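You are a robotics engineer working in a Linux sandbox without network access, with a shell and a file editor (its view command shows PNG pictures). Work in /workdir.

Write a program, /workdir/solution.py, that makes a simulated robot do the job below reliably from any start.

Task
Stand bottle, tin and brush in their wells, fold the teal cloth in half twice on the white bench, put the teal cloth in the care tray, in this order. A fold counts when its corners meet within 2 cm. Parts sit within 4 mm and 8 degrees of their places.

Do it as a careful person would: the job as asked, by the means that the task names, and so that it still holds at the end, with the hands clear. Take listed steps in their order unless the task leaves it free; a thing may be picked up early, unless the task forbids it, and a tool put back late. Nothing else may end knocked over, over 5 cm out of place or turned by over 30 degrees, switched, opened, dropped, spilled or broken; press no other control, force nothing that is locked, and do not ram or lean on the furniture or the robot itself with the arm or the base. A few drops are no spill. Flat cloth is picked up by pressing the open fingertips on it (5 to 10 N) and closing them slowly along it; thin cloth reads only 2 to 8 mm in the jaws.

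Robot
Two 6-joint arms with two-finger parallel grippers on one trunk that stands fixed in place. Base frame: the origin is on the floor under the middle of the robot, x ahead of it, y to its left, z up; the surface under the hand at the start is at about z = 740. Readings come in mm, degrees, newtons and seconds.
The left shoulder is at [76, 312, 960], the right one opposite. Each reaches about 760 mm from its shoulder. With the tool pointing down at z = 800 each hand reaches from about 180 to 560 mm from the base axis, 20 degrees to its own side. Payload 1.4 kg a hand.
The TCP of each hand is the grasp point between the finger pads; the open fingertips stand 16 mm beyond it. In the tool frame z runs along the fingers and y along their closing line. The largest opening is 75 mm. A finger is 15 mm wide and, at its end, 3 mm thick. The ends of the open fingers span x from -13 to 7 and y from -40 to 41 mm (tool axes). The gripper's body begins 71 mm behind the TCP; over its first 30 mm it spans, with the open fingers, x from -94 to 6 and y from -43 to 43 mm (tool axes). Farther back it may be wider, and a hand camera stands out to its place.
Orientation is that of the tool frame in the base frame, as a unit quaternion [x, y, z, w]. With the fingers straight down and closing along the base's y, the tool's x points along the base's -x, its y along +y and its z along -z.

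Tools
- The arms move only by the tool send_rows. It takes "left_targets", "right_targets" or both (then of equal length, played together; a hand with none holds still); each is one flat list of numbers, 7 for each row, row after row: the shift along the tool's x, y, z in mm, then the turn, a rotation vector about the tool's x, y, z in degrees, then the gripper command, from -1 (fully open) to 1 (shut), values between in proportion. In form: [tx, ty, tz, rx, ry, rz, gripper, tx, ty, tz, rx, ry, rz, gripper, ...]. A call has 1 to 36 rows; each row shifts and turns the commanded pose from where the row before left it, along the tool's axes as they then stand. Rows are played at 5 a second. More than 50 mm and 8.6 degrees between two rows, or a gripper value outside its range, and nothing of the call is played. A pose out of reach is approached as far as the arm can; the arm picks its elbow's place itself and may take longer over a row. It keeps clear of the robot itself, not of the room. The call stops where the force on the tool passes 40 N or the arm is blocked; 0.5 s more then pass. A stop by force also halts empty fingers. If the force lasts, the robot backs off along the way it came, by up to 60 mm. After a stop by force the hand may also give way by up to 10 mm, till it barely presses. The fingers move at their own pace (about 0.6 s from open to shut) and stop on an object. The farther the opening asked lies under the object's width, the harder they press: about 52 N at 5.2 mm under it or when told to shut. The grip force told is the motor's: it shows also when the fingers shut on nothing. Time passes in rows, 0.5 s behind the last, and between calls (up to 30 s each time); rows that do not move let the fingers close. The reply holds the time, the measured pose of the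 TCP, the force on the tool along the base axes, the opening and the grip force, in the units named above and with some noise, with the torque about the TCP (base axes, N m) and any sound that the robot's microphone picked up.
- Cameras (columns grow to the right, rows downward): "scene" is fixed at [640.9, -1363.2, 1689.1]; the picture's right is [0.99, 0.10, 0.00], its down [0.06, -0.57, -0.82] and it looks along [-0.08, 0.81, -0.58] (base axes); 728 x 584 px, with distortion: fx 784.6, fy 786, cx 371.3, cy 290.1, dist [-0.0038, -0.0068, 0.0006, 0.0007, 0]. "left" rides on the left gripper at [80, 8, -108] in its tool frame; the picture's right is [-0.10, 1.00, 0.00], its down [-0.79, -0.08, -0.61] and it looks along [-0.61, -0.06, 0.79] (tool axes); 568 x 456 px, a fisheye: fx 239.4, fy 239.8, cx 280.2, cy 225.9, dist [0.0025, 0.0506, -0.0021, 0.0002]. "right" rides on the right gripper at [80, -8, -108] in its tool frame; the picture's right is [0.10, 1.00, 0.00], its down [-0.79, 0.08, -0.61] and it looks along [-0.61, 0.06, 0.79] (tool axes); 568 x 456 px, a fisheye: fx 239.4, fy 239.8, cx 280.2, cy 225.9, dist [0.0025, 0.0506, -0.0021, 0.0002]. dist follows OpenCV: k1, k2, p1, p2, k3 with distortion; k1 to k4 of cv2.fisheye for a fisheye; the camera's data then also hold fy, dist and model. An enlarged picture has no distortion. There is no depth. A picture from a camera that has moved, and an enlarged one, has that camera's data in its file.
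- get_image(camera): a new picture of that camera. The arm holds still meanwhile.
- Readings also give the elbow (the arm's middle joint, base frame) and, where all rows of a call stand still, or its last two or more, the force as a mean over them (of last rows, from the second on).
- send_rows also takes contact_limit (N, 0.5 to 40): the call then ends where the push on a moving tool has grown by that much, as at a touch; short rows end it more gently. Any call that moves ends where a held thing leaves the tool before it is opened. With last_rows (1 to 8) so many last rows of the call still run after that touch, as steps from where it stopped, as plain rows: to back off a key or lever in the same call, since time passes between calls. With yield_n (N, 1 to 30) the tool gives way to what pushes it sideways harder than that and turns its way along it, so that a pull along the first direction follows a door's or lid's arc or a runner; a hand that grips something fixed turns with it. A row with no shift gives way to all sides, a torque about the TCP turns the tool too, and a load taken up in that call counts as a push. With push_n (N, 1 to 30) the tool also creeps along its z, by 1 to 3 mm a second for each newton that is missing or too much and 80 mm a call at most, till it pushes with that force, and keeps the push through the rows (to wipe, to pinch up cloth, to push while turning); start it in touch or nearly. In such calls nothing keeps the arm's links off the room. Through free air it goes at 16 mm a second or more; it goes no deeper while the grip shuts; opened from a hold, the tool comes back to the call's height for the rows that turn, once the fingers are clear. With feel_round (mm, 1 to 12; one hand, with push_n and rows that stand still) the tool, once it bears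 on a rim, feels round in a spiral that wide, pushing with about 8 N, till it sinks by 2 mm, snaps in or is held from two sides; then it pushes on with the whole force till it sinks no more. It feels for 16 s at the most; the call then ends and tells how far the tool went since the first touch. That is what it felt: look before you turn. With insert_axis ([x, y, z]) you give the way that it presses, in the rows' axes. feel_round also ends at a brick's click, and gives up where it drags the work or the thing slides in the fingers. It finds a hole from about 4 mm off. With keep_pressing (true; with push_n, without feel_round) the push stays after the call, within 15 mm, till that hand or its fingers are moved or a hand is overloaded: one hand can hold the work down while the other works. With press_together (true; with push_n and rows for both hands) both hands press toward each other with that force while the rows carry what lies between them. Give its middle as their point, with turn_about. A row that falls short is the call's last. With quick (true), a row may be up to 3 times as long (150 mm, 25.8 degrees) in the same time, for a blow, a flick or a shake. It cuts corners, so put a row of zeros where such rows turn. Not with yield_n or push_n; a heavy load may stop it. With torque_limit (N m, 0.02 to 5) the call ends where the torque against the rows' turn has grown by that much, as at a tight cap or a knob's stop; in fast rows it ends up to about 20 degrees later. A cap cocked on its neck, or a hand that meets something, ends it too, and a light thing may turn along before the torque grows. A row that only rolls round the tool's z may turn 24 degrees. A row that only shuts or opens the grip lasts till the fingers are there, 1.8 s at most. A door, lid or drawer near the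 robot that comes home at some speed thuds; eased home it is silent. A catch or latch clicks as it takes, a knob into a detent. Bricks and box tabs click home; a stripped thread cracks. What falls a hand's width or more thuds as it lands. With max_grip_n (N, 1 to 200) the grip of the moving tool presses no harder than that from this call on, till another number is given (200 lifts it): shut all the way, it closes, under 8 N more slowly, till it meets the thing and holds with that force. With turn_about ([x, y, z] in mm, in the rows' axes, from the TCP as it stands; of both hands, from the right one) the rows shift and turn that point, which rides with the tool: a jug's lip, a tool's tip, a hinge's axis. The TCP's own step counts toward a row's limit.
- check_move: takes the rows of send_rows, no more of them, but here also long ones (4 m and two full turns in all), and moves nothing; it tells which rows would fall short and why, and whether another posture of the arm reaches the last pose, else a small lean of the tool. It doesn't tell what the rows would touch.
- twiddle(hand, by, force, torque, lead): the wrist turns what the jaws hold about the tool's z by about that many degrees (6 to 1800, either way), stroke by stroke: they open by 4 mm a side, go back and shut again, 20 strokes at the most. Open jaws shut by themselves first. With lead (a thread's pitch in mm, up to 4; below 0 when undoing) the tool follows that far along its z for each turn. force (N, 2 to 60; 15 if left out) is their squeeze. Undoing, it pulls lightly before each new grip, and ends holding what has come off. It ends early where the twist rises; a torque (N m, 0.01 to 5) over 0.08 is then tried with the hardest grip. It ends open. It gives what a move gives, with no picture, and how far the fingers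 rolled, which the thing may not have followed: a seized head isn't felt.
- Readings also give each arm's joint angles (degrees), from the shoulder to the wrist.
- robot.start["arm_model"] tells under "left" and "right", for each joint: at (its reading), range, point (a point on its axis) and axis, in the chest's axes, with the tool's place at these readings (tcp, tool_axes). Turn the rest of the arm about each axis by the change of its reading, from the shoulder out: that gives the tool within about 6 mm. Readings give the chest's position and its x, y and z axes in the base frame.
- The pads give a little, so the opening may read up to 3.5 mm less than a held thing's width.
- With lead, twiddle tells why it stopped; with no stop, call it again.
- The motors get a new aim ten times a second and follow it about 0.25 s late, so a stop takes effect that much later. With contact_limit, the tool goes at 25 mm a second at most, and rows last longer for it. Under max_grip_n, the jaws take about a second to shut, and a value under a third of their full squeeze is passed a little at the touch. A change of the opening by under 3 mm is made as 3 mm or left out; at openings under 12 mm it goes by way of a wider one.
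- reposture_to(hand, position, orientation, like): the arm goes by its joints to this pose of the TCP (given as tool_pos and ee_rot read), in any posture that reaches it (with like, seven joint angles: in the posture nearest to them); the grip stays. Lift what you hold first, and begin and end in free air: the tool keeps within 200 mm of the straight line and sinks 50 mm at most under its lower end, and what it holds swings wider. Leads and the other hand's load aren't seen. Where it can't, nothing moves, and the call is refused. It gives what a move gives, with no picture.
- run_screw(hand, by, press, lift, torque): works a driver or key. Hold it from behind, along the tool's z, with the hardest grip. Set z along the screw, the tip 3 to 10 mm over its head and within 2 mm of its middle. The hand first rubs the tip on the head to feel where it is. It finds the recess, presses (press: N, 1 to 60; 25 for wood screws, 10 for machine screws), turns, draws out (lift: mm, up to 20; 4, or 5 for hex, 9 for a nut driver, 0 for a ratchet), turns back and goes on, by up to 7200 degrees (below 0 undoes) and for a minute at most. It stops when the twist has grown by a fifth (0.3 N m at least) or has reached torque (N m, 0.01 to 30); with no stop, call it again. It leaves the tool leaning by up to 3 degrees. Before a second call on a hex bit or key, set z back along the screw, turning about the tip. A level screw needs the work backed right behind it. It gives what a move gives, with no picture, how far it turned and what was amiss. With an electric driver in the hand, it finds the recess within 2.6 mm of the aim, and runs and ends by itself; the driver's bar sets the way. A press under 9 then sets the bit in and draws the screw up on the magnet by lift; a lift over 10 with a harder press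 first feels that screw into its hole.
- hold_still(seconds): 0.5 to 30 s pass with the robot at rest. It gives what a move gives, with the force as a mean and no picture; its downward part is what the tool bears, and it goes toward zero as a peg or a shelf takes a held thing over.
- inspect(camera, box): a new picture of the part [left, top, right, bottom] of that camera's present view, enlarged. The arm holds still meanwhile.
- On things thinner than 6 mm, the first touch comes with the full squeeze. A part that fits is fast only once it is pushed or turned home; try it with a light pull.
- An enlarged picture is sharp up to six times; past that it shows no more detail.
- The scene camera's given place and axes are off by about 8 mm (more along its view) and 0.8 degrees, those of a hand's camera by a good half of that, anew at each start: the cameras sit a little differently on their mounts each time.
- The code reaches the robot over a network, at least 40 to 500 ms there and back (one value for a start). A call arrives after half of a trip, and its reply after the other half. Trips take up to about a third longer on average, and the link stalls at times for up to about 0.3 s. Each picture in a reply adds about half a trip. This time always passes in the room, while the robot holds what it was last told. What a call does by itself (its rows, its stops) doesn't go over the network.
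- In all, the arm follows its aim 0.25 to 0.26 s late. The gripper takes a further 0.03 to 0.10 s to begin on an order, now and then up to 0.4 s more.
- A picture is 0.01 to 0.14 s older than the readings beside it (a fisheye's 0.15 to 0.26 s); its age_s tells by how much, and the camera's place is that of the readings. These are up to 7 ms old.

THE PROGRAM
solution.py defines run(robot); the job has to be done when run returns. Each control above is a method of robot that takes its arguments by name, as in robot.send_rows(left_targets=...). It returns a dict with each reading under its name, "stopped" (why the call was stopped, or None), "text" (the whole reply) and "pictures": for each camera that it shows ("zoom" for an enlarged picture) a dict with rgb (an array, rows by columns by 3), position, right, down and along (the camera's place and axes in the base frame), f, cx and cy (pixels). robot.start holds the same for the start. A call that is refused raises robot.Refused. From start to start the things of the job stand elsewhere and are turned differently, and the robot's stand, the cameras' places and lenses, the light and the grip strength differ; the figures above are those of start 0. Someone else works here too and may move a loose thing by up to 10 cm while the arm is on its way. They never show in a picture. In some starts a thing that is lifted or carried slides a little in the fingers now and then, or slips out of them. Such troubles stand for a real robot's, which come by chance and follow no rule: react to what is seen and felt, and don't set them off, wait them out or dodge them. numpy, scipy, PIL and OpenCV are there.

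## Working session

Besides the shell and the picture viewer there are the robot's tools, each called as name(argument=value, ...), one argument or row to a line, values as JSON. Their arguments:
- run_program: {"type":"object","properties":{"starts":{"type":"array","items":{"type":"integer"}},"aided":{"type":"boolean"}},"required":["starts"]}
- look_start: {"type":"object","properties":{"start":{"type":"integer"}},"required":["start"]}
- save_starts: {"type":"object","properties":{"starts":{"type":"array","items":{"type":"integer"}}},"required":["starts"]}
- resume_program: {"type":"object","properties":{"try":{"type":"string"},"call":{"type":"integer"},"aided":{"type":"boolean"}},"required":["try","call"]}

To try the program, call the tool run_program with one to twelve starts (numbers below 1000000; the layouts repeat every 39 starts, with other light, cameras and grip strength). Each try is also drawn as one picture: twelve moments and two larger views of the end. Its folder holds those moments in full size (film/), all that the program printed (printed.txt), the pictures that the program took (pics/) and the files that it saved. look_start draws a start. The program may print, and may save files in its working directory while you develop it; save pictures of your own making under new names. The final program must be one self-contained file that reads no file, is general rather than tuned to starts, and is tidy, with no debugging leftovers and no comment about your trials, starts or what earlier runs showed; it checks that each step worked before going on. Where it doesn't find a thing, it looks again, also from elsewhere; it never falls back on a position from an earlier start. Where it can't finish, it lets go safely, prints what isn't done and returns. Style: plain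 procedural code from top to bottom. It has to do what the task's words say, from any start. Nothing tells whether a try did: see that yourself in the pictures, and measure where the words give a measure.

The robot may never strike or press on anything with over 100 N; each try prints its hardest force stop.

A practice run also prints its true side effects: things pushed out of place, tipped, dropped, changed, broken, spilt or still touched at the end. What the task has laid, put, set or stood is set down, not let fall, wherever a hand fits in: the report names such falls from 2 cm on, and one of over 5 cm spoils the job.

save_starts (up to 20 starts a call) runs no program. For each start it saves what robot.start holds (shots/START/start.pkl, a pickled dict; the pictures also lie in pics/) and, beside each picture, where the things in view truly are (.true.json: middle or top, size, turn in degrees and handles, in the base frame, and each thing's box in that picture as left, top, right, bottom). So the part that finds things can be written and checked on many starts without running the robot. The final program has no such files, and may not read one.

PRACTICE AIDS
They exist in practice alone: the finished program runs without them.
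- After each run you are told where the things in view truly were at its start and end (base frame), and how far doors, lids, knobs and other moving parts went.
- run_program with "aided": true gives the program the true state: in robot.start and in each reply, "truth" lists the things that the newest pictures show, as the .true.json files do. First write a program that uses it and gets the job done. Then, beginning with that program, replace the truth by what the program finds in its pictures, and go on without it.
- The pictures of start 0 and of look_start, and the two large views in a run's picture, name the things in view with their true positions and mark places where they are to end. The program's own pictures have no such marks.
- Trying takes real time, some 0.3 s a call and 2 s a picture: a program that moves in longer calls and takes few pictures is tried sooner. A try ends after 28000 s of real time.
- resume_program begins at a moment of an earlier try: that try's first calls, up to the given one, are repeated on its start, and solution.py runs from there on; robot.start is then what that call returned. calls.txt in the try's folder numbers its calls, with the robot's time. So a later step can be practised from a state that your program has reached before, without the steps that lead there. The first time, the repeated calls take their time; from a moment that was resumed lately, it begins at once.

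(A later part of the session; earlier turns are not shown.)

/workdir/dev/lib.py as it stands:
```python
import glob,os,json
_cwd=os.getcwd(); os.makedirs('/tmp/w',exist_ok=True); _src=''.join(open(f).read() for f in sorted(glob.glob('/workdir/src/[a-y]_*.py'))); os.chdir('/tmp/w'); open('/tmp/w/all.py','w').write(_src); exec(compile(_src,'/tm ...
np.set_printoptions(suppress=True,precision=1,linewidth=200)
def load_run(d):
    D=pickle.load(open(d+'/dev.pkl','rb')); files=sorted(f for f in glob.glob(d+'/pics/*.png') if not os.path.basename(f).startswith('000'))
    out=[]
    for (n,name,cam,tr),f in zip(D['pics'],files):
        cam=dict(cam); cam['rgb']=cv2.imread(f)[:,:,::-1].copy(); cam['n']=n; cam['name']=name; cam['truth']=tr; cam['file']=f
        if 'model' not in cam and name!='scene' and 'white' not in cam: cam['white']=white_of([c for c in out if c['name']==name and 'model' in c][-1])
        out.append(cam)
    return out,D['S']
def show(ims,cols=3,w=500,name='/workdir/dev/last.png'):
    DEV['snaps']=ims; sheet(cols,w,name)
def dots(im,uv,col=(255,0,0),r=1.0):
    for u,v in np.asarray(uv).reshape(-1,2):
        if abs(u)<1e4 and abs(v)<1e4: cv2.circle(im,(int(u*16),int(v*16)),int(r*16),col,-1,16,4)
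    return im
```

```bash
cd /workdir && cat src/e_wells.py; cat dev/a39.py; cat dev/m26.py; cat dev/m27.py
```

```text
# ---------------------------------------------------------------- standing the things in their wells

# How far a thing may be from where it is thought to be: on a level top, anyhow, and in the fingers.
ON_LEVEL = np.array([6, 6, 1.5, 1.5, 1.5, 8])
ANYHOW = np.array([10, 10, 8, 10, 10, 10])
IN_HAND = np.array([5, 1, 5, 1.5, 8, 1.5])
WIDE = (12, 7, 4, 2, 1)


def zoom_on(robot, camera, points, margin):
    return close_up(robot, camera, np.concatenate([points + margin * d for d in np.r_[np.eye(3), -np.eye(3)]]))


def refit(robot, camera, name, pose):
    """The pose of a thing that lies free near pose, fitted in an enlarged picture; None where it is not there."""
    cam = zoom_on(robot, camera, points_at(name, pose), 14.0)
    sunk = WELLS[name][2] if norm(pose[0] - well_of(name)[0]) < 10 else -1.0
    found, agree = fit_thing(cam, name, pose, ON_LEVEL, reaches=WIDE[1:], sunk=sunk)
    if agree < 0.75:
        other, better = fit_thing(cam, name, pose, ANYHOW, reaches=WIDE, sunk=sunk)
        if better > max(agree + 0.15, 0.7):
            found, agree = other, better
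    log_fit('free', name, found, [agree])  #DEV
    return found if agree > 0.55 else None


def search(robot, camera, name, places):
    """Looks for a thing at these places in a new picture. Gives its pose or None."""
    cam = picture(robot, camera)
    for toppled in (False, True) if name == 'bottle' else (False,):
        left = places
        for _ in range(3):
            guess, score = spot_thing(cam, name, left, toppled)
            log('spot', name, camera, toppled, None if guess is None else guess[0], score)  #DEV
            if score < 0.55:
                break
            found = refit(robot, camera, name, guess)
            if found:
                return found
            left = left[norm(left - at(middle_of(name, guess), BENCH)) > 30]
    return None


def find_thing(robot, name):
    """Looks for a thing all over the bench, with the scene camera and then from the hands. Gives whether it found it."""
    views = [('scene', None)] + [(s, leaned(s, (at(arm_base(s) + r * along(a * SIGN[s]), BENCH + 205), tool(a * SIGN[s] + turn))))
                                 for s in SIDES for r, a, turn in ((260, 0, 0), (400, 10, 0), (400, -25, 40), (300, -50, 0))]
    for camera, pose in views:
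        park(robot, [s for s in SIDES if s != camera])
        if pose:
            travel(robot, {camera: pose})
            wait(robot, [camera])
        found = search(robot, camera, name, bench_points((480, 720), 3.0))
        if found:
            S['things'][name] = found
            return True
    S['things'].pop(name, None)
    return False


def look_again(robot, side, name):
    """Looks from a hand for a thing at or round its last place. Gives whether it found it."""
    pose = S['things'][name]
    picture(robot, side)
    found = refit(robot, side, name, pose) or search(robot, side, name, level_grid(at(pose[0], BENCH), (140, 140), 2.5).reshape(-1, 3))
    S['things'][name] = found or pose
    return found is not None


def shift_with(grip, name, old, new):
    """The hand's pose after a thing has turned out to lie at new instead of old."""
    axes = long_axis(name, old), long_axis(name, new)
    turn = rotv([0, 0, 0 if axes[0] is None or axes[1] is None else wrap(heading(axes[1]) - heading(axes[0]), 180)])
    return middle_of(name, new) + turn @ (grip[0] - middle_of(name, old)), turn @ grip[1]


def holds(side):
    return width(side) > 8 and squeeze(side) > 15


def seen_in_hand(robot, side, name, held):
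    """The pose of a held thing in the hand, which it may have slid or turned in."""
    hand = where(side)
    pose, pads = onto(hand, held), hand[0] + 8 * hand[1][:, 2]
    cam = zoom_on(robot, side, points_at(name, pose), 8.0)
    fits = [fit_thing(cam, name, pose, IN_HAND, hand[1], pads)]
    if fits[0][1] < 0.7:
        drops = range(0, 70, 10) if name == 'bottle' else (0, 8)
        cam = zoom_on(robot, side, np.r_[points_at(name, pose), points_at(name, raised(pose, -drops[-1]))], 18.0)
        guesses = [shifted(raised(pose, -drop), np.array([0, 0, 0, 0, turn, 0.0]), hand[1], pads) for drop in drops for turn in (0, -14, 14)]
        fits += [fit_thing(cam, name, guess, 2 * IN_HAND, hand[1], pads, WIDE) for guess in guesses]
    pose, agree = max(fits, key=lambda f: f[1])
    log_fit('held', name, pose, [fits[0][1], agree], within(held, within(hand, pose)))  #DEV
    return within(hand, pose) if agree > 0.5 else held


def back_off(robot, side, name):
    take_up([side], 0.5)
    move(robot, {side: leaned(side, backed(where(side), BACK_OFF[name]), 0.0, 12)}, step=12)


def pick(robot, side, name, grip):
    """Takes hold of a thing, looking at it on the way there. Gives its pose in the hand, or None."""
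    planned, aim = S['things'][name], grip
    set_grip(robot, [side], 75)
    for stage in ('over', 'before', 'at'):
        before = backed(aim, BACK_OFF[name])
        if stage == 'at':
            found = not any(correct(robot, {side: backed(aim, by)}, step=12.0) for by in (14.0, 1.0))
            found = found and refit(robot, side, name, S['things'][name])
            S['things'][name] = found or S['things'][name]
        else:
            go_to(robot, {side: over(side, before) if stage == 'over' else before})
            wait(robot, [side])
            found = look_again(robot, side, name) or stage == 'over'
        last, aim = aim, shift_with(grip, name, planned, S['things'][name])
        if not found or row_count(last, aim, 12.0, 8.0) > 1 or upright(planned) != upright(S['things'][name]):
            return back_off(robot, side, name) if stage == 'at' else None
    settle(robot, {side: aim}, 1.3, 2)
    held = within(where(side), found)
    set_grip(robot, [side], 0)
    if not holds(side):
        wait(robot, [side], 2)
    if not holds(side) or abs(width(side) - THICKNESS[name]) > 7:
        set_grip(robot, [side], 75, 2)
        return back_off(robot, side, name)
    return held[0] - [0, middle_of(name, held)[1], 0], held[1]


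def sag_of(side):
    return max((S['aim'][side][0] - reading(side)[0])[2], 0.0)


def hoist(robot, side, name, held):
    """Lifts a held thing just clear of the bench, or of the tray where that is under it. Gives the hand's pose there."""
    points = points_at(name, onto(where(side), held))
    at_tray = outside(points, standing(at(S['tray'], BENCH), S['tray'][2]), (*TRAY_HALF, 12, 0, 999)).min() < 12
    pose = raised(where(side), max(BENCH + (36 if at_tray else 21) - points[:, 2].min(), 0.0))
    for _ in range(3):
        if where(side)[0][2] < pose[0][2] - 4 and holds(side):
            move(robot, {side: leaned(side, raised(pose, sag_of(side)), 1.0, 24)}, step=8)
    return pose


def bring(robot, side, name, held, goal, lift):
    """Carries a held thing to lift over goal. Gives its pose in the hand, or None where it is lost, and whether it got there."""
    for _ in range(4):
        start = hoist(robot, side, name, held)
        if not holds(side):
            break
        held = seen_in_hand(robot, side, name, held)
        if points_at(name, onto(where(side), held))[:, 2].min() < BENCH + 9:
            continue
        value, _, pose = best_place(side, name, goal, held, lift)
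        if value < -8 and goal[1] is not None:
            break
        end = raised(pose, lift)
        if not move(robot, {side: carry_way(side, name, held, start, end, sag_of(side))}, step=22):
            correct(robot, {side: leaned(side, end, 3.0, 10)})
        if not holds(side):
            break
        picture(robot, side)
        held = seen_in_hand(robot, side, name, held)
        if norm(onto(where(side), held)[0] - goal[0] - lift * UP) < 16:
            return held, True
    if not holds(side):
        S['things'][name] = standing(at(onto(where(side), held)[0], BENCH), heading(onto(where(side), held)[1][:, 0]))
    return held if holds(side) else None, False


def lower(robot, side, pose, heights):
    """Lets a loaded hand down onto pose by steps, righting it on the way. Gives how far over pose it came to rest."""
    for height in heights:
        correct(robot, {side: raised(pose, height)}, step=6.0)
    nudge(robot, {side: -(where(side)[0][2] - pose[0][2] + 3) * UP}, step=3.5)
    return where(side)[0][2] - pose[0][2]


def release(robot, side, name):
    """Lets what the thing stands on bear the load, opens and draws back."""
    here, there = S['aim'][side], raised(reading(side), -1.5)
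    rows = straight(here, there, 1 + int(row_count(here, there, 5.0, 2.0)))
    play(robot, {side: [(*pose, S['grip'][side]) for pose in rows]})
    set_grip(robot, [side], THICKNESS[name] + 14, 2)
    back_off(robot, side, name)


def set_down(robot, side, name, held, goal):
    """Stands a held thing at a free place, or straight under the hand where it can't get there. Gives whether it stands."""
    held, there = bring(robot, side, name, held, goal, 21)
    if held:
        pose = best_place(side, name, goal, held, 21)[2]
        if not there:
            pose = raised(where(side), BENCH - points_at(name, onto(where(side), held))[:, 2].min())
        lower(robot, side, pose, (10, 4))
        foot, axes = onto(where(side), held)
        S['things'][name] = standing(at(foot, CLOTH_LEVEL), heading(axes[:, 0]))
        release(robot, side, name)
    return held is not None


def offset_from(cam, place, pose):
    """How far pose lies beside place, once it is slid along the line of sight to the level of place."""
    line = pose[0] - cam['position']
    return pose[0] - place[0] - line * (pose[0][2] - place[0][2]) / line[2]


def seen_well(robot, side, name, held, guess, span):
    """The pose of the well under a held thing with the picture that shows it; None where it is not there."""
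    cam = zoom_on(robot, side, np.r_[around(guess, 36, 20), points_at(name, (guess, well_of(name)[1]))[::3]], 9.0)
    well, agree = fit_well(cam, name, covers(cam, name, onto(where(side), held)), guess, span)
    log_fit('well', name, well, [agree], within(well_of(name), well))  #DEV
    return (standing(well[0], heading(well[1][:, 0])) if agree > 0.6 else None), cam


def nearest_place(side, name, goal, held, lift):
    return min(places_for(side, name, goal, held), key=lambda option: row_count(where(side), raised(option[1], lift), 10.0, 1.0))


def centre_brush(robot, side, held, well):
    """Slides the brush, whose bristles have play in their well, to the middle of it."""
    for _ in range(3):
        held = seen_in_hand(robot, side, 'brush', held)
        seen, cam = seen_well(robot, side, 'brush', held, well[0], 3.0)
        if not seen or not holds(side):
            break
        off = offset_from(cam, nearest_place(side, 'brush', seen, held, 0)[0], onto(where(side), held))
        log('centre', off)  #DEV
        if not 1.3 < norm(off) < 9:
            break
        settle(robot, {side: (where(side)[0] - off + 0.5 * UP, where(side)[1])}, 0.7, 3)


def seat(robot, name, held):
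    """Stands the thing in the right hand in its well, else on the cloth. Gives whether it has set it down."""
    side, depth = 'right', WELLS[name][2] - 4
    for attempt in range(4):
        held, there = bring(robot, side, name, held, well_of(name), 34)
        well = seen_well(robot, side, name, held, well_of(name)[0], 9.0)[0] if there else None
        if not well:
            break
        pose = nearest_place(side, name, well, held, 34)[1]
        pose = pose[0] + min(attempt, 1) * 1.5 * along(120 * attempt), pose[1]
        short = lower(robot, side, pose, (26, depth + 5, depth + 1.5))
        if 3 < short < depth - 4:
            nudge(robot, {side: -8 * UP}, step=2.0)
        log('short', short, where(side)[0] - pose[0])  #DEV
        if holds(side) and short < depth - 4:
            if name == 'brush':
                centre_brush(robot, side, held, well)
            release(robot, side, name)
            S['things'][name] = well
            if look_again(robot, side, name):
                off = offset_from(S[side + '_view'], well, S['things'][name])
                log('seated?', off, S['things'][name][0][2] - well[0][2], vec_of(within(well, S['things'][name])[1]))  #DEV
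                if norm(off) < 7 and S['things'][name][1][2, 2] > np.cos(np.radians(6)):
                    S['things'][name] = well_of(name)
                    S['seated'].append(name)
            return True
    return held is not None and set_down(robot, side, name, held, handover_spots()[0])


def stand_in_well(robot, name):
    """Takes a thing to its well, by way of the cloth where the right hand can't do it alone. Gives whether it is there."""
    known = handed = False
    for _ in range(12):
        if not known and not find_thing(robot, name):
            break
        side = 'right'
        value, grip, goal = best_grip(side, name, [well_of(name)], 34)
        if value < (-8 if handed else 2):
            options = [(*best_grip(s, name, handover_spots(), 21), s) for s in SIDES]
            value, grip, goal, side = max(options, key=lambda option: option[0])
        log('PLAN', name, side, value, S['things'][name][0], goal[0])  #DEV
        if value < -12:
            break
        park(robot, [s for s in SIDES if s != side])
        planned = S['things'][name]
        held = pick(robot, side, name, grip)
        if not held:
            known, handed = norm(S['things'][name][0] - planned[0]) > 5, False
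            continue
        known = handed = seat(robot, name, held) if goal[1] is not None else set_down(robot, side, name, held, goal)
        if name in S['seated']:
            return True
        if not known:
            set_grip(robot, [side], 75)
            go_to(robot, {side: over(side, where(side))})
            known = look_again(robot, side, name)
        if goal[1] is not None:
            find_tray(robot)
    return False
exec(open('/workdir/dev/lib.py').read())
def ruffle(cam):
    rim = cloth_rim(cam)[0]
    grid = level_grid(rim.mean(0), (130, 130), 1.0)
    uv = project(cam, grid)
    inside = cv2.erode(sample(cloth_mask(cam).astype(np.uint8), uv) * in_view(cam, uv).astype(np.uint8), np.ones((41, 41))) > 0
    light = np.log(cv2.GaussianBlur(sample(colours(cam)[..., 1], uv), (0, 0), 1.0) + 0.02)
    g = norm(np.stack(np.gradient(light), -1))
    return [int(np.sum(g[inside] > t)) for t in (0.02, 0.03, 0.05)], (np.clip(g * inside * 4000, 0, 255)).astype(np.uint8)
for f in sorted(glob.glob('/tmp/w/f2_*.pkl')):
    c=pickle.load(open(f,'rb')); print(f[10:-4], ruffle(c)[0], end='; ')


def run(robot):
    try:
        n = resumed(robot)
        park(robot, SIDES)
        say('folds', count_folds(robot), S['corners'][:, :2].astype(int).tolist())
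        dev_rel(robot, 'before', S['corners'].mean(0), 130)
        DEV['snaps'] = DEV['snaps'][-1:]
        side = 'left'
        ahead, left = cloth_axes()
        yaw, c = heading(ahead), S['corners']
        corner = at(c[0], BENCH)
        for way in VAR:
            pts = [corner + a * ahead - b * left + h * UP for a, b, h in way]
            set_grip(robot, [side], 14)
            go_to(robot, {side: reach_to(side, at(pts[0], BENCH + 70), yaw)})
            settle(robot, carry(robot, {side: [(pts[0], yaw)]}), 1.5, 2)
            carry(robot, {side: [(p, yaw) for p in pts[1:]]}, 7.0)
            snap(robot, c.mean(0), 130)
            carry(robot, {side: [(at(pts[-1], BENCH + 70), yaw)]})
            park(robot, SIDES)
            dev_rel(robot, 'after', c.mean(0), 130)
    finally:
        finish_dev()


def pinch2(robot, side, p, inward, yaw, opening, push, tilt, lead, ff, inset):
    p = p + inset * inward
    pose = reach_to(side, p + inward * (opening / 2 - 4), yaw, tilt * np.sign(along(yaw + 90) @ inward))
    press(robot, {side: pose}, opening, push)
    p0 = where(side)[0]
    steps = [*np.linspace(opening, 12, int((opening - 12) / 3.3) + 1)[1:], 0.0]
    a, R = S['aim'][side]
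    rows = []
    for k, w in enumerate(steps, 1):
        Rk = rotv(np.cross(inward, UP) * ff * k / len(steps)) @ R
        rows.append((a + inward * ((opening - max(w, 3)) / 2 + lead * k / len(steps)) + 16 * (R[:, 2] - Rk[:, 2]), Rk, grip_for(w)))
    play(robot, {side: rows}, push_n=push)
    for _ in range(2):
        if width(side) > 10.5:
            set_grip(robot, [side], 0, 1, push_n=push)
    return (where(side)[0] - p0) @ inward, angles_of(where(side)[1])[1] * np.sign(along(yaw + 90) @ inward)


def run(robot):
    import os, re
    n = int(re.search(r'start(\d+)', os.getcwd()).group(1)); k = n // 39; j = [9, 22, 31, 35].index(n % 39)
    try:
        begin(robot)
        assert get_bearings(robot)
        log_cloth('surveyed')
        assert count_folds(robot) == 0
        DEV['bias'] = 5
        first_fold(robot)
        assert count_folds(robot) == 1
        DEV['snaps'] = DEV['snaps'][-1:]
        side = 'left'
        for trial, end in enumerate([2, 3, 2, 3]):
            v = (k + j + (0, 1, 2, 3)[trial]) % len(VAR)
            ahead, left = cloth_axes()
            yaw = heading(ahead)
            inward = left if end == 2 else -left
            point = S['corners'][end] - (82 if trial < 2 else 42) * ahead
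            set_grip(robot, [side], 75)
            go_to(robot, {side: reach_to(side, point + inward * 19 + 45 * UP, yaw)})
            wait(robot, [side])
            line = edge_line(outline_in(picture(robot, side)), point, inward, 20.0)
            if not line:
                log('TRIAL none'); continue
            c0 = np.array(truth('cloth')['own_corners'])
            went, tilt = pinch2(robot, side, line[0], inward, yaw, *VAR[v])
            got, tips = (width(side), squeeze(side), round(plies(side), 1)), fingertips(side)
            lift_off(robot, [side], 45)
            carry(robot, {side: [(at(tips, BENCH + 60) + 30 * inward, yaw)]})
            snap(robot, line[0] + 40 * inward + 20 * UP, 100)
            DEV['pics'][-1][2]['tag'] = (line[0], inward, fingertips(side))
            c1 = np.array(truth('cloth')['own_corners'])
            log('TRIAL', trial, v, got[0], got[1], got[2], round(went), round(tilt, 1), round((c1[end] - c0[end]) @ inward), round(c1[end][2] - 741), round(plies(side), 1), round((c0[3 - end] - c0[end]) @ inward))
            carry(robot, {side: [(at(tips, BENCH + 35) + 5 * inward, yaw), (at(tips, BENCH + 9) - 4 * inward, yaw)]})
            set_grip(robot, [side], 24)
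            carry(robot, {side: [(at(line[0], BENCH + 9) - 12 * inward, yaw), (at(line[0], BENCH + 55) - 12 * inward, yaw)]}, 6.0)
            if trial % 2: measure_cloth(robot)
    finally:
        finish_dev()
```

```bash
cd /workdir && cat dev/a35.py; cat dev/ed.py; cat dev/a23.py; cat dev/cl.sh; ls dev/*.py | tr '\n' ' '; python3 dev/a35.py 037 038 2>&1 | tail -50
```

```text
import glob,re,sys,ast,numpy as np
np.set_printoptions(suppress=True,precision=1,linewidth=200)
f=lambda s,k:np.array(re.search(' '+k+r'\[([^\]]*)\]',s).group(1).split(),float)
def true(l): return np.array(ast.literal_eval(l.split('TRUE')[1].split('top')[0].strip()),float)
R=[]
for d in sorted(sum([glob.glob(f'/workdir/runs/{r}_start*') for r in sys.argv[1:]],[])):
    L=open(d+'/log.txt').read().replace('np.float64','').split('\n')
    i=next((k for k,l in enumerate(L) if l.startswith('dragged ')),None)
    if i is None or 'TRUE' not in L[i+1]: continue
    j=next(k for k in range(i,len(L)) if L[k].startswith('measured'))
    c,e=true(L[i+1]),true(L[j+1])
    r=next(k for k in range(i,len(L)) if L[k].startswith('release'))
    rel=np.array(re.findall(r'[-\d.]+',L[r].split(')] [')[0]),float).reshape(2,3)
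    pin=[k for k in range(i) if L[k].startswith('PINCH')][-1]
    pv=re.findall(r'[-\d.]+',L[pin])
    seen=re.findall(r'array\(\[([^\]]*)\]',L[i])
    out=[]
    for n,(s,a,b) in enumerate((('l',0,3),('r',1,2))):
        p=f([l for l in L[i-6:i] if f' {s} n' in l][-1],'p')
        far=np.array(seen[n].split(','),float) if len(seen)==2 else c[b]
        left=e[3]-e[2]; ahead=np.array([left[1],-left[0],0])/np.linalg.norm(left)
        D=far[0]-p[0]; tail=(e[a]-rel[n])@ahead
        out+=[D,c[b][0]-p[0],p[2]-756,tail,(e[a]-e[b])@ahead,float(pv[-2+n]) if len(pv)==8 else 0]
    R.append(out); print(d.split('/')[-1].replace('start',''),np.array(out[:6]),np.array(out[6:]))
R=np.array(R)
for o in (0,6):
    X=np.c_[np.ones(len(R)),R[:,o]-255,R[:,o+2]-122]; w=np.linalg.lstsq(X,R[:,o+3],rcond=None)[0]
    print('fit',np.round(w,2).tolist(),'sd tail',R[:,o+3].std().round(1),'res',(R[:,o+3]-X@w).std().round(1), 'mean off',R[:,o+4].mean().round(1),R[:,o+4].std().round(1))
def edit(path,pairs):
    s=open(path).read()
    for a,b in pairs:
        assert a in s, a
        s=s.replace(a,b,1)
    open(path,'w').write(s)
import sys,glob,re,ast,numpy as np
for d in sorted(glob.glob(f'/workdir/runs/{sys.argv[1]}_start*'),key=lambda d:(int(d.split('start')[1])%39,int(d.split('start')[1]))):
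    L=open(d+'/log.txt').read().replace('np.float64','').split('\n')
    out=[d.split('_')[-1]]
    for i,l in enumerate(L):
        if l.startswith('PINCH'): out.append('P'+re.sub(r'[\[\] ]','',l[5:].split(')] [')[0])+')')
        if l.startswith(('INTRAY','STOW')): out.append(l.replace('STOW pitch','p').split('[')[0][:5] if l[0]=='S' else l)
        if l.startswith('PAR'): out.append('\n     '+l)
        if l.startswith(('measured','end')) and i+1<len(L) and 'TRUE' in L[i+1]:
            c=np.array(ast.literal_eval(L[i+1].split('TRUE')[1].split('top')[0].strip()))
            D=np.linalg.norm(c[:,None]-c[None],axis=2)
            if D[0,3]>200: continue
            if D[0,1]>200: out.append(f"F1 c0-c3{(c[0]-c[3]).tolist()} c1-c2{(c[1]-c[2]).tolist()}".replace(', ',','))
            else: out.append(f"{'END' if l.startswith('end') else 'F2'} {(c[:3,:2]-c[3,:2]).tolist()} max {D.max():.0f}".replace(', ',','))
        if 'stopped' in l or 'TEXT' in l: out.append('!'+l.split('stopped')[-1][:60] if 'stopped' in l else '!'+l[12:90])
    print(' '.join(out))
#!/bin/bash
# short cloth log of a run folder
grep -vE "^  #[0-9]+ (t[0-9.]+ [lr] n[0-9]+ p.*[0-9}] +$|picture)|FIT|^spot|learn|^pressed" $1/log.txt | sed -n '/^measured/,$p' | sed 's/np.float64//g; s/array//g; s/  */ /g' | cut -c1-${2:-200}
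dev/a1.py dev/a10.py dev/a11.py dev/a12.py dev/a13.py dev/a14.py dev/a15.py dev/a2.py dev/a20.py dev/a21.py dev/a22.py dev/a23.py dev/a24.py dev/a25.py dev/a26.py dev/a27.py dev/a28.py dev/a29.py dev/a3.py dev/a30.py dev/a31.py dev/a32.py dev/a33.py dev/a34.py dev/a35.py dev/a36.py dev/a37.py dev/a38.py dev/a39.py dev/a4.py dev/a5.py dev/a6.py dev/a7.py dev/a8.py dev/a9.py dev/e1.py dev/e2.py dev/e3.py dev/e4.py dev/ed.py dev/f2.py dev/f_cloth_034.py dev/f_cloth_v1.py dev/f_cloth_v2.py dev/f_cloth_v3.py dev/lib.py dev/m1.py dev/m10.py dev/m11.py dev/m12.py dev/m13.py dev/m14.py dev/m15.py dev/m16.py dev/m17.py dev/m2.py dev/m20.py dev/m21.py dev/m22.py dev/m23.py dev/m24.py dev/m25.py dev/m26.py dev/m27.py dev/m3.py dev/m3h.py dev/m4.py dev/m5.py dev/m6.py dev/m6h.py dev/m7.py dev/m7h.py dev/m8.py dev/m9.py dev/m_common.py dev/mont.py dev/p_kin.py dev/p_move0.py dev/save.py dev/saved.py dev/saved020.py dev/st.py dev/summ.py dev/t1.py dev/t2.py dev/t3.py dev/t4.py dev/t5.py dev/t_kin.py dev/v.py dev/var.py dev/vis0.py 037_100 [247.8 247.6 122.2  31.9   2.9  40.4] [249.1 247.9 123.3  27.1  -8.7  35.3]
037_109 [247.5 247.3 119.8  23.9  -5.1  38.2] [249.6 249.8 124.2  28.   -5.7  37.6]
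037_113 [253.4 252.8 119.3  31.6   2.9  36.1] [254.5 253.6 121.2  28.7  -7.7  32.6]
037_22 [246.1 246.6 122.4  34.4   3.9  40.1] [245.4 245.7 124.3  28.8  -5.7  33.5]
037_31 [248.9 249.  122.2  32.6   0.9  34.7] [248.2 247.8 124.8  25.9  -6.7  37. ]
037_35 [247.2 246.9 122.7  30.    2.8  35.1] [251.4 250.4 122.   27.9  -5.8  33.6]
037_48 [247.4 247.4 122.2  32.1   1.9  37.2] [248.6 248.5 123.1  27.2  -6.8  33.2]
037_61 [246.7 247.4 122.   29.   -1.2  39.7] [248.9 248.5 122.5  25.7  -8.7  35.1]
037_70 [248.8 248.7 121.3  29.4   0.8  35.7] [249.9 250.1 122.8  30.5  -7.7  35.6]
037_74 [252.4 252.7 120.8  29.3   0.9  36.4] [251.2 250.7 122.5  28.6  -5.8  32.9]
037_87 [249.6 248.6 121.6  29.9  -0.1  38.5] [250.6 249.8 123.7  25.7  -5.6  33.5]
037_9 [249.9 249.1 121.5  35.4   4.9  35.6] [249.9 249.2 123.6  30.4  -6.9  35.9]
038_1 [249.2 266.6 122.2  45.2   1.   35.9] [249.9 257.4 122.1  31.4  -8.   34.1]
038_11 [249.4 248.6 121.4  25.1  -3.2  36.7] [250.1 249.6 123.4  25.7  -9.8  39.5]
038_14 [249.4 249.  122.   32.2   2.9  35.6] [250.8 250.  122.6  28.   -5.8  34.3]
038_15 [251.2 250.8 120.7  35.3   3.9  31.6] [251.6 250.9 122.3  20.1  -7.   35.5]
038_19 [252.5 252.7 120.7  27.   -1.2  35.8] [251.3 250.9 121.   25.8  -9.8  33.7]
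038_24 [250.1 248.8 122.3  29.8  -1.   42.2] [246.6 245.2 123.9  23.7  -6.   34.4]
038_26 [248.2 247.9 122.6  29.2  -0.8  41.3] [264.7 264.9 122.2  14.6 -18.3  36. ]
038_32 [247.7 246.6 123.2  29.    2.   36.8] [248.4 247.2 124.6  26.9  -1.8  34.3]
038_38 [250.5 250.  123.   30.5  -0.2  36.3] [250.2 249.8 123.   26.8  -9.8  34.7]
038_7 [251.9 252.9 122.4  33.1   1.8  34.4] [249.5 247.4 123.6  28.2  -6.8  37.8]
fit [34.04, 0.44, 1.42] sd tail 4.2 res 4.0 mean off 0.9 2.4
fit [24.23, -0.78, -1.1] sd tail 3.5 res 2.6 mean off -7.5 2.9
```

```bash
cd /workdir && for r in 037 038; do python3 dev/a23.py $r | tr -d '\n' | sed 's/start/\nstart/g' | cut -c1-330; done
```

```text
start9 P(2.7,9.1,1.9),(2.4,53.9,2.4) F1 c0-c3[5,-4,11] c1-c2[-7,4,14] P(3.1,8.7,2.2) P(8.3,54.3,8.2) P(3.7,53.6,3.6) P(4.1,10.2,2.9) F1 c0-c3[7,-3,6] c1-c2[-17,6,7] P(3.1,54.0,3.1) P(4.2,13.2,3.0) P(11.6,53.7,11.4) P(4.2,53.6,4.1) F1 c0-c3[16,-8,1] c1-c2[-27,2,9]
start48 P(2.9,10.7,2.1),(2.7,9.6,1.9) F1 c0-c3[2,-4,11] c1-c2[-7,10,16] P(10.7,49.8,10.2) P(11.2,54.2,11.1) P(3.3,53.5,3.2) F1 c0-c3[9,0,4] c1-c2[-6,6,14] P(9.4,48.6,8.8) P(5.2,32.9,4.3) P(3.8,18.1,2.8) P(8.2,49.3,7.8) F1 c0-c3[9,-4,1] c1-c2[-2,-2,8]
start87 P(2.1,54.2,2.1),(2.1,53.9,2.1) F1 c0-c3[0,-2,14] c1-c2[-6,11,16] P(9.0,47.9,8.4) P(3.0,53.8,3.0) P(4.2,16.1,3.1) F1 c0-c3[3,1,13] c1-c2[-5,4,10] P(6.0,16.4,4.4) P(3.3,17.3,2.5) P(3.9,12.8,2.8) F1 c0-c3[4,-8,7] c1-c2[0,3,5]
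start22 P(2.7,14.9,2.0),(2.7,11.5,1.9) F1 c0-c3[4,-3,10] c1-c2[-6,8,16] P(4.8,59.8,5.0) P(3.7,11.7,2.7) P(3.4,12.0,2.4) F1 c0-c3[-6,2,3] c1-c2[-7,3,15] P(4.1,59.9,4.3) P(10.9,54.8,10.8) P(4.4,13.1,3.2) F1 c0-c3[11,-5,6] c1-c2[1,0,2]
start61 P(2.9,11.2,2.1),(2.6,19.9,2.0) F1 c0-c3[-1,-4,13] c1-c2[-9,7,16] P(4.3,60.3,4.5) P(3.2,11.0,2.3) P(4.2,20.9,3.2) F1 c0-c3[8,-1,0] c1-c2[-3,3,11] P(4.2,60.1,4.4) P(3.7,15.1,2.7) P(3.8,60.1,4.0) F1 c0-c3[15,-18,7] c1-c2[-5,0,5]
start100 P(2.2,59.8,2.3),(1.9,60.0,2.0) F1 c0-c3[3,-2,10] c1-c2[-9,9,16] P(4.4,59.7,4.6) P(3.7,21.2,2.8) P(4.4,16.1,3.2) F1 c0-c3[7,-6,9] c1-c2[-4,14,14] P(2.6,14.1,1.9) P(2.6,14.8,1.9) P(3.7,60.0,3.9) F1 c0-c3[11,-5,7] c1-c2[-12,19,2]
start31 P(2.9,5.1,2.0),(2.9,11.5,2.1) F1 c0-c3[1,-2,12] c1-c2[-7,8,14] P(2.5,12.9,1.8) P(2.9,6.6,2.0) P(4.0,10.2,2.8) P(2.5,54.0,2.5) F1 c0-c3[16,-10,3] c1-c2[-14,11,16] P(3.6,10.8,2.6) P(4.0,11.5,2.9) P(6.5,25.7,5.1) F1 c0-c3[12,-5,4] c1-c2[-20,4,27]
start70 P(2.8,12.5,2.0),(2.8,11.3,2.0) F1 c0-c3[1,-3,14] c1-c2[-8,6,17] P(6.2,26.2,4.9) P(8.8,32.8,7.3) F1 c0-c3[4,0,12] c1-c2[-6,4,16] P(6.2,23.8,4.8) P(4.0,20.7,3.0) P(4.2,13.4,3.0) F1 c0-c3[8,0,2] c1-c2[0,2,6]
start109 P(3.6,8.8,2.5),(2.9,6.2,2.0) F1 c0-c3[-5,-3,16] c1-c2[-6,10,16] P(11.3,53.7,11.1) P(8.6,50.7,8.2) P(3.1,54.6,3.1) F1 c0-c3[5,0,11] c1-c2[-8,3,11] P(4.6,53.8,4.5) P(2.9,10.2,2.1) P(2.9,11.3,2.1) F1 c0-c3[3,-4,2] c1-c2[-3,0,9]
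start35 P(2.7,13.1,2.0),(3.0,5.8,2.1) F1 c0-c3[3,-5,13] c1-c2[-6,6,16] P(4.5,53.1,4.4) P(3.9,12.0,2.8) P(3.0,13.5,2.2) F1 c0-c3[-4,3,5] c1-c2[-3,4,13] P(4.5,53.4,4.4) P(3.9,53.0,3.8) F1 c0-c3[6,-3,2] c1-c2[-5,3,4]
start74 P(2.7,10.8,1.9),(2.3,52.9,2.2) F1 c0-c3[1,-4,14] c1-c2[-6,5,15] P(4.7,53.2,4.6) P(5.1,11.1,3.6) P(3.1,53.6,3.0) F1 c0-c3[3,0,5] c1-c2[-3,7,12] P(3.9,53.0,3.8) P(3.5,53.3,3.4) P(3.5,52.9,3.4) F1 c0-c3[21,-16,0] c1-c2[0,0,4]
start113 P(3.2,6.9,2.2),(2.9,8.1,2.0) F1 c0-c3[3,-3,12] c1-c2[-8,8,16] P(6.2,25.6,4.9) P(3.0,52.6,2.9) P(8.5,45.7,7.8) F1 c0-c3[7,0,6] c1-c2[-4,5,13] P(2.8,12.9,2.0) P(3.0,6.0,2.1) P(8.0,46.5,7.4) F1 c0-c3[12,4,13] c1-c2[-10,22,2]

start1 P(3.5,10.4,2.5),(2.5,25.9,2.0) F1 c0-c3[1,-4,14] c1-c2[-8,6,14] P(5.5,33.2,4.6) F2 [[9,-1],[10,10],[10,3]] max 14 p 0 0 P(3.2,53.9,3.2) END [[8,-1],[10,1],[11,-4]] max 14 INTRAY [-101.5  -98.7] [76.9 95.8] -4
start7 P(2.9,10.7,2.1),(2.9,12.4,2.1) F1 c0-c3[2,-4,15] c1-c2[-7,5,14] P(4.5,59.8,4.7) F2 [[9,-2],[8,12],[4,10]] max 17 p 5 - END [[9,-2],[8,12],[4,10]] max 17 INTRAY [-147.7  357.7] [ 31.7 553.6] 2 END [[9,-2],[8,12],[4,10]] max 17 INTRAY [-147.7  357.7] [ 31.6 553.7] 2 F2 [[9,-2],[8,12],[4,10]] max 17 p 5 - END [[9,-2],[8,12],
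start11 P(2.9,10.6,2.1),(2.9,7.0,2.0) F1 c0-c3[-3,-4,17] c1-c2[-10,4,17] P(6.1,25.5,4.8) F2 [[7,-3],[-5,14],[-2,8]] max 21 p 10  P(5.4,37.3,4.6) END [[9,-2],[3,3],[5,0]] max 9 INTRAY [-98.8 -99.8] [78.1 96.6] -5
start12
start14 P(3.2,6.7,2.2),(2.8,13.5,2.0) F1 c0-c3[3,-3,14] c1-c2[-6,4,15] P(4.8,51.7,4.6) F2 [[8,-2],[4,8],[6,2]] max 16 p 10  P(3.5,52.1,3.4) END [[8,-1],[6,0],[6,-5]] max 15 INTRAY [-96.5 -96.8] [85.1 95.8] -8
start15 P(2.5,11.7,1.8),(2.8,13.9,2.0) F1 c0-c3[4,-4,14] c1-c2[-7,2,14] P(4.3,58.6,4.4) F2 [[11,-3],[1,16],[5,5]] max 21 p 0 0 P(3.4,25.6,2.7) END [[12,-3],[6,11],[9,2]] max 15 INTRAY [-100.9  -84.8] [ 71.6 107.2] 0
start17 ! in row 10 (right hand): the held thing left the tool; the c
start19 P(2.7,12.0,1.9),(3.0,9.7,2.1) F1 c0-c3[-1,-6,16] c1-c2[-10,4,16] P(4.5,59.7,4.7) F2 [[7,-4],[2,6],[5,-1]] max 15 p 0 0 P(4.2,20.2,3.2) END [[6,-2],[4,1],[6,-6]] max 14 INTRAY [-92.2 -93.3] [79.9 98.5] -6
start24 P(2.8,11.0,2.0),(2.6,11.8,1.9) F1 c0-c3[-1,-3,14] c1-c2[-6,7,14] P(5.0,50.3,4.8) F2 [[6,0],[3,12],[6,0]] max 20 p 0 0 !right hand out of reach, approached as far as the arm can: row 19 (row 19: the P(3.4,50.3,3.2) END [[6,0],[4,1],[6,-9]] max 18 INTRAY [-98.2 -90.8] [ 75.7 120.9] -2 END [[6,0],[4,1],[6,-9]] max 18 INTRAY
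start26 P(2.7,7.6,1.9),(2.5,8.7,1.8) F1 c0-c3[0,-10,12] c1-c2[-19,8,6] P(4.7,57.3,4.8) F2 [[4,-10],[-25,1],[-8,-1]] max 31 p 10  P(3.4,57.6,3.5) END [[3,-8],[-22,-3],[-4,-7]] max 26 INTRAY [-101.8  -81.2] [ 80.7 107.5] -1
start32 P(2.3,29.2,1.9),(2.3,26.0,1.8) F1 c0-c3[2,0,14] c1-c2[-2,12,16] P(3.5,6.2,2.4) P(3.5,10.8,2.5) P(3.5,12.1,2.5) F1 c0-c3[2,0,13] c1-c2[4,4,11] P(3.9,16.3,2.9) P(4.1,15.6,3.0) P(3.7,12.6,2.7) F1 c0-c3[1,1,14] c1-c2[4,1,10] P(3.7,19.2,2.8) P(3.7,14.4,2.7) P(3.5,15.6,2.6) F1 c0-c3[1,1,15] c1-c2[-4,1,12]
start38 P(3.0,9.0,2.1),(2.7,14.1,2.0) F1 c0-c3[0,-4,16] c1-c2[-10,4,16] P(4.6,54.9,4.6) F2 [[8,-3],[2,8],[5,1]] max 15 p 5 - P(4.2,16.3,3.1) END [[8,-1],[6,2],[8,-3]] max 13 INTRAY [ -94.5 -103.6] [82.4 95.1] -8
```

```bash
cd /workdir && sed -n '/^STOW/,$p' runs/038_start24/log.txt | cut -c1-330 | head -60; ls /tmp/w/f2_*.pkl | head -30; cat dev/a38.py; cat dev/lib.py
```

```text
STOW pitch 0 0.0 [396.6 166.4 741.5]
  #306 t463.3 r n1 p[ 319.9 -301.6 1001.6] d[-0.  -1.2  1.1] dR[ 0.   0.2 -0.2] F[-1.2  0.1 -0.4] w74.9 g0.1  
  #307 t468.1 r n23 p[406.5 150.2 927.1] d[ 17.1 -26.9 125.4] dR[ 1.8 -0.2 -0.2] F[ 5.  10.4  1.1] w74.9 g0.1  
     TEXT ['right hand out of reach, approached as far as the arm can: row 19 (row 19: the arm would meet the other arm; short by 31.0 mm and 3.0 degrees)']
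  #308 t469.2 r n1 p[406.5 150.2 926.4] d[ 0.   0.  -0.7] dR[-0.1 -0.  -0. ] F[ 0.   1.3 -0.1] w74.9 g0.0  
  #309 picture right 
hover right 130 [ 9.7 15.3]
edge [-0.  -5.2  0. ]
  #310 t471.4 r n1 p[406.3 150.4 926.8] d[-0.2  0.2 -0.3] dR[ 0.1  0.1 -0.3] F[-1.9 -2.6  0. ] w30.5 g0.2  
  #311 t474.9 r n13 p[393.9 141.8 767.9] d[-1.7 -0.  -2. ] dR[-0.6 -0.  -0.2] F[-4.4 -3.6  3.2] w30.5 g0.1  
  #312 t476.1 r n1 p[396.2 142.7 768.8] d[-0.8  0.9 -1. ] dR[-0.7 -0.2 -0.3] F[-2.3 -0.5  1.3] w30.5 g0.0  
  #313 t477.2 r n1 p[396.8 142.5 768.5] d[ 0.4  1.4 -0.5] dR[-0.5 -0.7 -0.3] F[-1.6 -1.8  1.2] w30.5 g0.1  
  #314 t478.4 r n1 p[396.5 142.1 768.9] d[1.1 1.6 0.4] dR[-0.2 -0.8 -0.4] F[0.  0.2 0.6] w30.5 g0.0  
  #315 t479.9 r n3 p[396.5 141.4 764.2] d[1.1 0.8 4.7] dR[ 0.  -0.4 -0.2] F[-6.1 -4.4  4.6] w30.5 g0.0  
  #316 t482.6 r n9 p[403.2 173.4 764.7] d[ 7.9 -3.2  5.1] dR[ 0.6 -0.9 -0.6] F[-4.6 -6.9  5. ] w30.5 g0.0  
  #317 t484.7 r n6 p[401.3 173.4 757.3] d[5.8 2.1 8.4] dR[ 1.1 -1.2 -0.1] F[ 0.7 -0.6  1.8] w3.4 g50.3  
PINCH [(3.4, 50.3, 3.2)] [np.float64(26.4)]
  #318 t492.9 r n39 p[ 458.5 -239.8  796.7] d[-5.3  0.6 -1.1] dR[-1.1  0.7 -0.2] F[-4.3  0.4  0.1] w3.2 g50.1  
  #319 t494.5 r n39 p[ 457.7 -251.   769.8] d[-6.1  0.4  1.5] dR[-0.8  0.9 -0.2] F[-0.4  0.7  1.9] w3.2 g49.6  
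  #320 picture scene zoom
  #321 t496.5 r n1 p[ 458.  -251.3  769.6] d[-5.8  0.1  1.3] dR[-1.   0.7 -0.2] F[-0.1  1.5 -0.1] w24.2 g0.1  
  #322 t499.0 r n8 p[ 452.8 -277.8  839.9] d[-4.2 -0.1 -5.1] dR[-1.2  1.2 -0.1] F[ 7.9 -1.9 -1.8] w24.2 g0.1  
  #323 t501.8 r n9 p[ 250.6 -295.5 1001.2] d[0.4 4.4 1.2] dR[-1.2  0.8 -0.2] F[ 4.1 -3.   3.2] w24.2 g0.0  
  #324 picture scene 
  #325 picture scene zoom
end
   TRUE [[539, -93, 747], [537, -92, 748], [539, -102, 759], [533, -93, 745]] top 778.0 open 0.26 d03 6 d12 15 d01 2 d23 18 d02 15 d13 5
INTRAY [-98.2 -90.8] [ 75.7 120.9] -2
  #326 t505.0 l n4 p[ 249.9  300.1 1003.7] d[-0.  -0.1  3.8] dR[ 0.6 -0.4  0.1] F[0.6 0.  1. ] w75.0 g0.0  
  #326 t505.0 r n4 p[ 292.5 -406.7 1002.7] d[-3.2  3.3  2.7] dR[-1.3  1.  -0.2] F[-4.2  2.4 -4.5] w24.2 g0.1  
  #327 picture scene 
  #328 picture scene zoom
end
   TRUE [[539, -93, 747], [537, -92, 748], [539, -102, 759], [533, -93, 745]] top 778.0 open 0.26 d03 6 d12 15 d01 2 d23 18 d02 15 d13 5
INTRAY [-98.1 -90.9] [ 75.6 120.8] -2
  #329 t508.1 l n4 p[ 317.1  301.4 1003.9] d[-2.8  1.3  4. ] dR[ 0.6 -0.4  0.1] F[-0.2  0.1 -1.6] w75.0 g0.0  
  #329 t508.1 r n4 p[ 250.2 -299.1 1001.1] d[0.1 0.8 1.1] dR[-0.9  0.3 -0.3] F[ 3.4 -1.5  2.8] w24.2 g0.1  
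  #330 picture scene 
  #331 picture scene zoom
measured 4 [[365, -50], [358, -251], [534, -256], [540, -55]] [200.9 175.6 200.9 175.6]
   TRUE [[539, -93, 747], [537, -92, 748], [539, -102, 759], [533, -93, 745]] top 778.0 open 0.26 d03 6 d12 15 d01 2 d23 18 d02 15 d13 5
  #332 t510.9 r n2 p[ 316.2 -298.   999.5] d[-3.9  2.  -0.5] dR[-0.4  0.5  0.2] F[-5.  -0.9 -4.5] w24.2 g0.1  
  #333 picture scene zoom
find_tray 0 [ 498.9 -176.1   -0.1] 92 138
STOW pitch 0 0.0 [ 446.6 -253.9  741.5]
  #334 t513.5 r n1 p[ 317.6 -298.5  999.5] d[-1.3  0.9 -0.4] dR[-0.2  0.4 -0.1] F[-1.  -0.4 -0.9] w75.0 g0.0  
  #335 t516.5 r n10 p[ 446.3 -244.5  804.5] d[ 0.3 -1.7  2. ] dR[-0.3 -0.3 -0.2] F[0.7 0.3 2.3] w75.0 g0.1  
  #336 t517.6 r n1 p[ 446.1 -244.   804.8] d[ 0.  -0.7  1.7] dR[-0.2 -0.1 -0. ] F[-0.8 -0.3  0.6] w75.0 g0.0  
  #337 picture right 
hover right 0 None
  #338 t521.5 r n11 p[ 252.4 -298.  1000.8] d[2.4 1.9 0.8] dR[-0.1  0.2  0.1] F[2.3 1.6 1.6] w75.0 g0.0  
  #339 picture scene 
  #340 picture scene zoom
end
   TRUE [[539, -93, 747], [537, -92, 748], [539, -102, 759], [533, -93, 745]] top 778.0 open 0.26 d03 6 d12 15 d01 2 d23 18 d02 15 d13 5
INTRAY [-98.2 -90.8] [ 75.7 121.1] -2
  #341 t524.6 l n4 p[ 250.1  299.7 1001.7] d[ 0.2 -0.4  1.7] dR[ 0.3 -0.3  0. ] F[ 0.5 -0.3 -1. ] w75.0 g0.0  
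  #341 t524.6 r n4 p[ 292.7 -407.7 1000. ] d[-3.   2.3 -0. ] dR[-0.2  0.5 -0.2] F[-3.6  2.6 -2.3] w75.0 g0.0  
  #342 picture scene 
  #343 picture scene zoom
/tmp/w/f2_035_start1.pkl
/tmp/w/f2_035_start16.pkl
/tmp/w/f2_035_start18.pkl
/tmp/w/f2_035_start26.pkl
/tmp/w/f2_035_start29.pkl
/tmp/w/f2_035_start36.pkl
/tmp/w/f2_035_start38.pkl
/tmp/w/f2_035_start5.pkl
/tmp/w/f2_035_start6.pkl
/tmp/w/f2_035_start7.pkl
/tmp/w/f2_038_start1.pkl
/tmp/w/f2_038_start11.pkl
/tmp/w/f2_038_start14.pkl
/tmp/w/f2_038_start15.pkl
/tmp/w/f2_038_start19.pkl
/tmp/w/f2_038_start24.pkl
/tmp/w/f2_038_start26.pkl
/tmp/w/f2_038_start38.pkl
/tmp/w/f2_038_start7.pkl
exec(open('/workdir/dev/lib.py').read())
ims=[]
for d in sorted(glob.glob('runs/035_start*')+glob.glob('runs/038_start*')):
    L=open(d+'/log.txt').read().split('\n')
    i=next((k for k,l in enumerate(L) if l.startswith('dragged2')),None)
    if i is None: continue
    j=next(k for k in range(i,len(L)) if L[k].startswith('measured'))
    n=int(L[j-1].split('#')[1].split()[0])
    P,S0=load_run(d)
    c=[c for c in P if c['n']==n][0]
    im=c['rgb'].copy(); cv2.putText(im,d[5:].replace('start',''),(70,40),0,1.2,(255,0,0),3); ims.append(im)
    pickle.dump(c,open('/tmp/w/f2_%s.pkl'%d[5:],'wb'))
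show(ims,6,280)
import glob,os,json
_cwd=os.getcwd(); os.makedirs('/tmp/w',exist_ok=True); _src=''.join(open(f).read() for f in sorted(glob.glob('/workdir/src/[a-y]_*.py'))); os.chdir('/tmp/w'); open('/tmp/w/all.py','w').write(_src); exec(compile(_src,'/tmp/w/all.py','exec')); os.chdir(_cwd)
np.set_printoptions(suppress=True,precision=1,linewidth=200)
def load_run(d):
    D=pickle.load(open(d+'/dev.pkl','rb')); files=sorted(f for f in glob.glob(d+'/pics/*.png') if not os.path.basename(f).startswith('000'))
    out=[]
    for (n,name,cam,tr),f in zip(D['pics'],files):
        cam=dict(cam); cam['rgb']=cv2.imread(f)[:,:,::-1].copy(); cam['n']=n; cam['name']=name; cam['truth']=tr; cam['file']=f
        if 'model' not in cam and name!='scene' and 'white' not in cam: cam['white']=white_of([c for c in out if c['name']==name and 'model' in c][-1])
        out.append(cam)
    return out,D['S']
def show(ims,cols=3,w=500,name='/workdir/dev/last.png'):
    DEV['snaps']=ims; sheet(cols,w,name)
def dots(im,uv,col=(255,0,0),r=1.0):
    for u,v in np.asarray(uv).reshape(-1,2):
        if abs(u)<1e4 and abs(v)<1e4: cv2.circle(im,(int(u*16),int(v*16)),int(r*16),col,-1,16,4)
    return im
```

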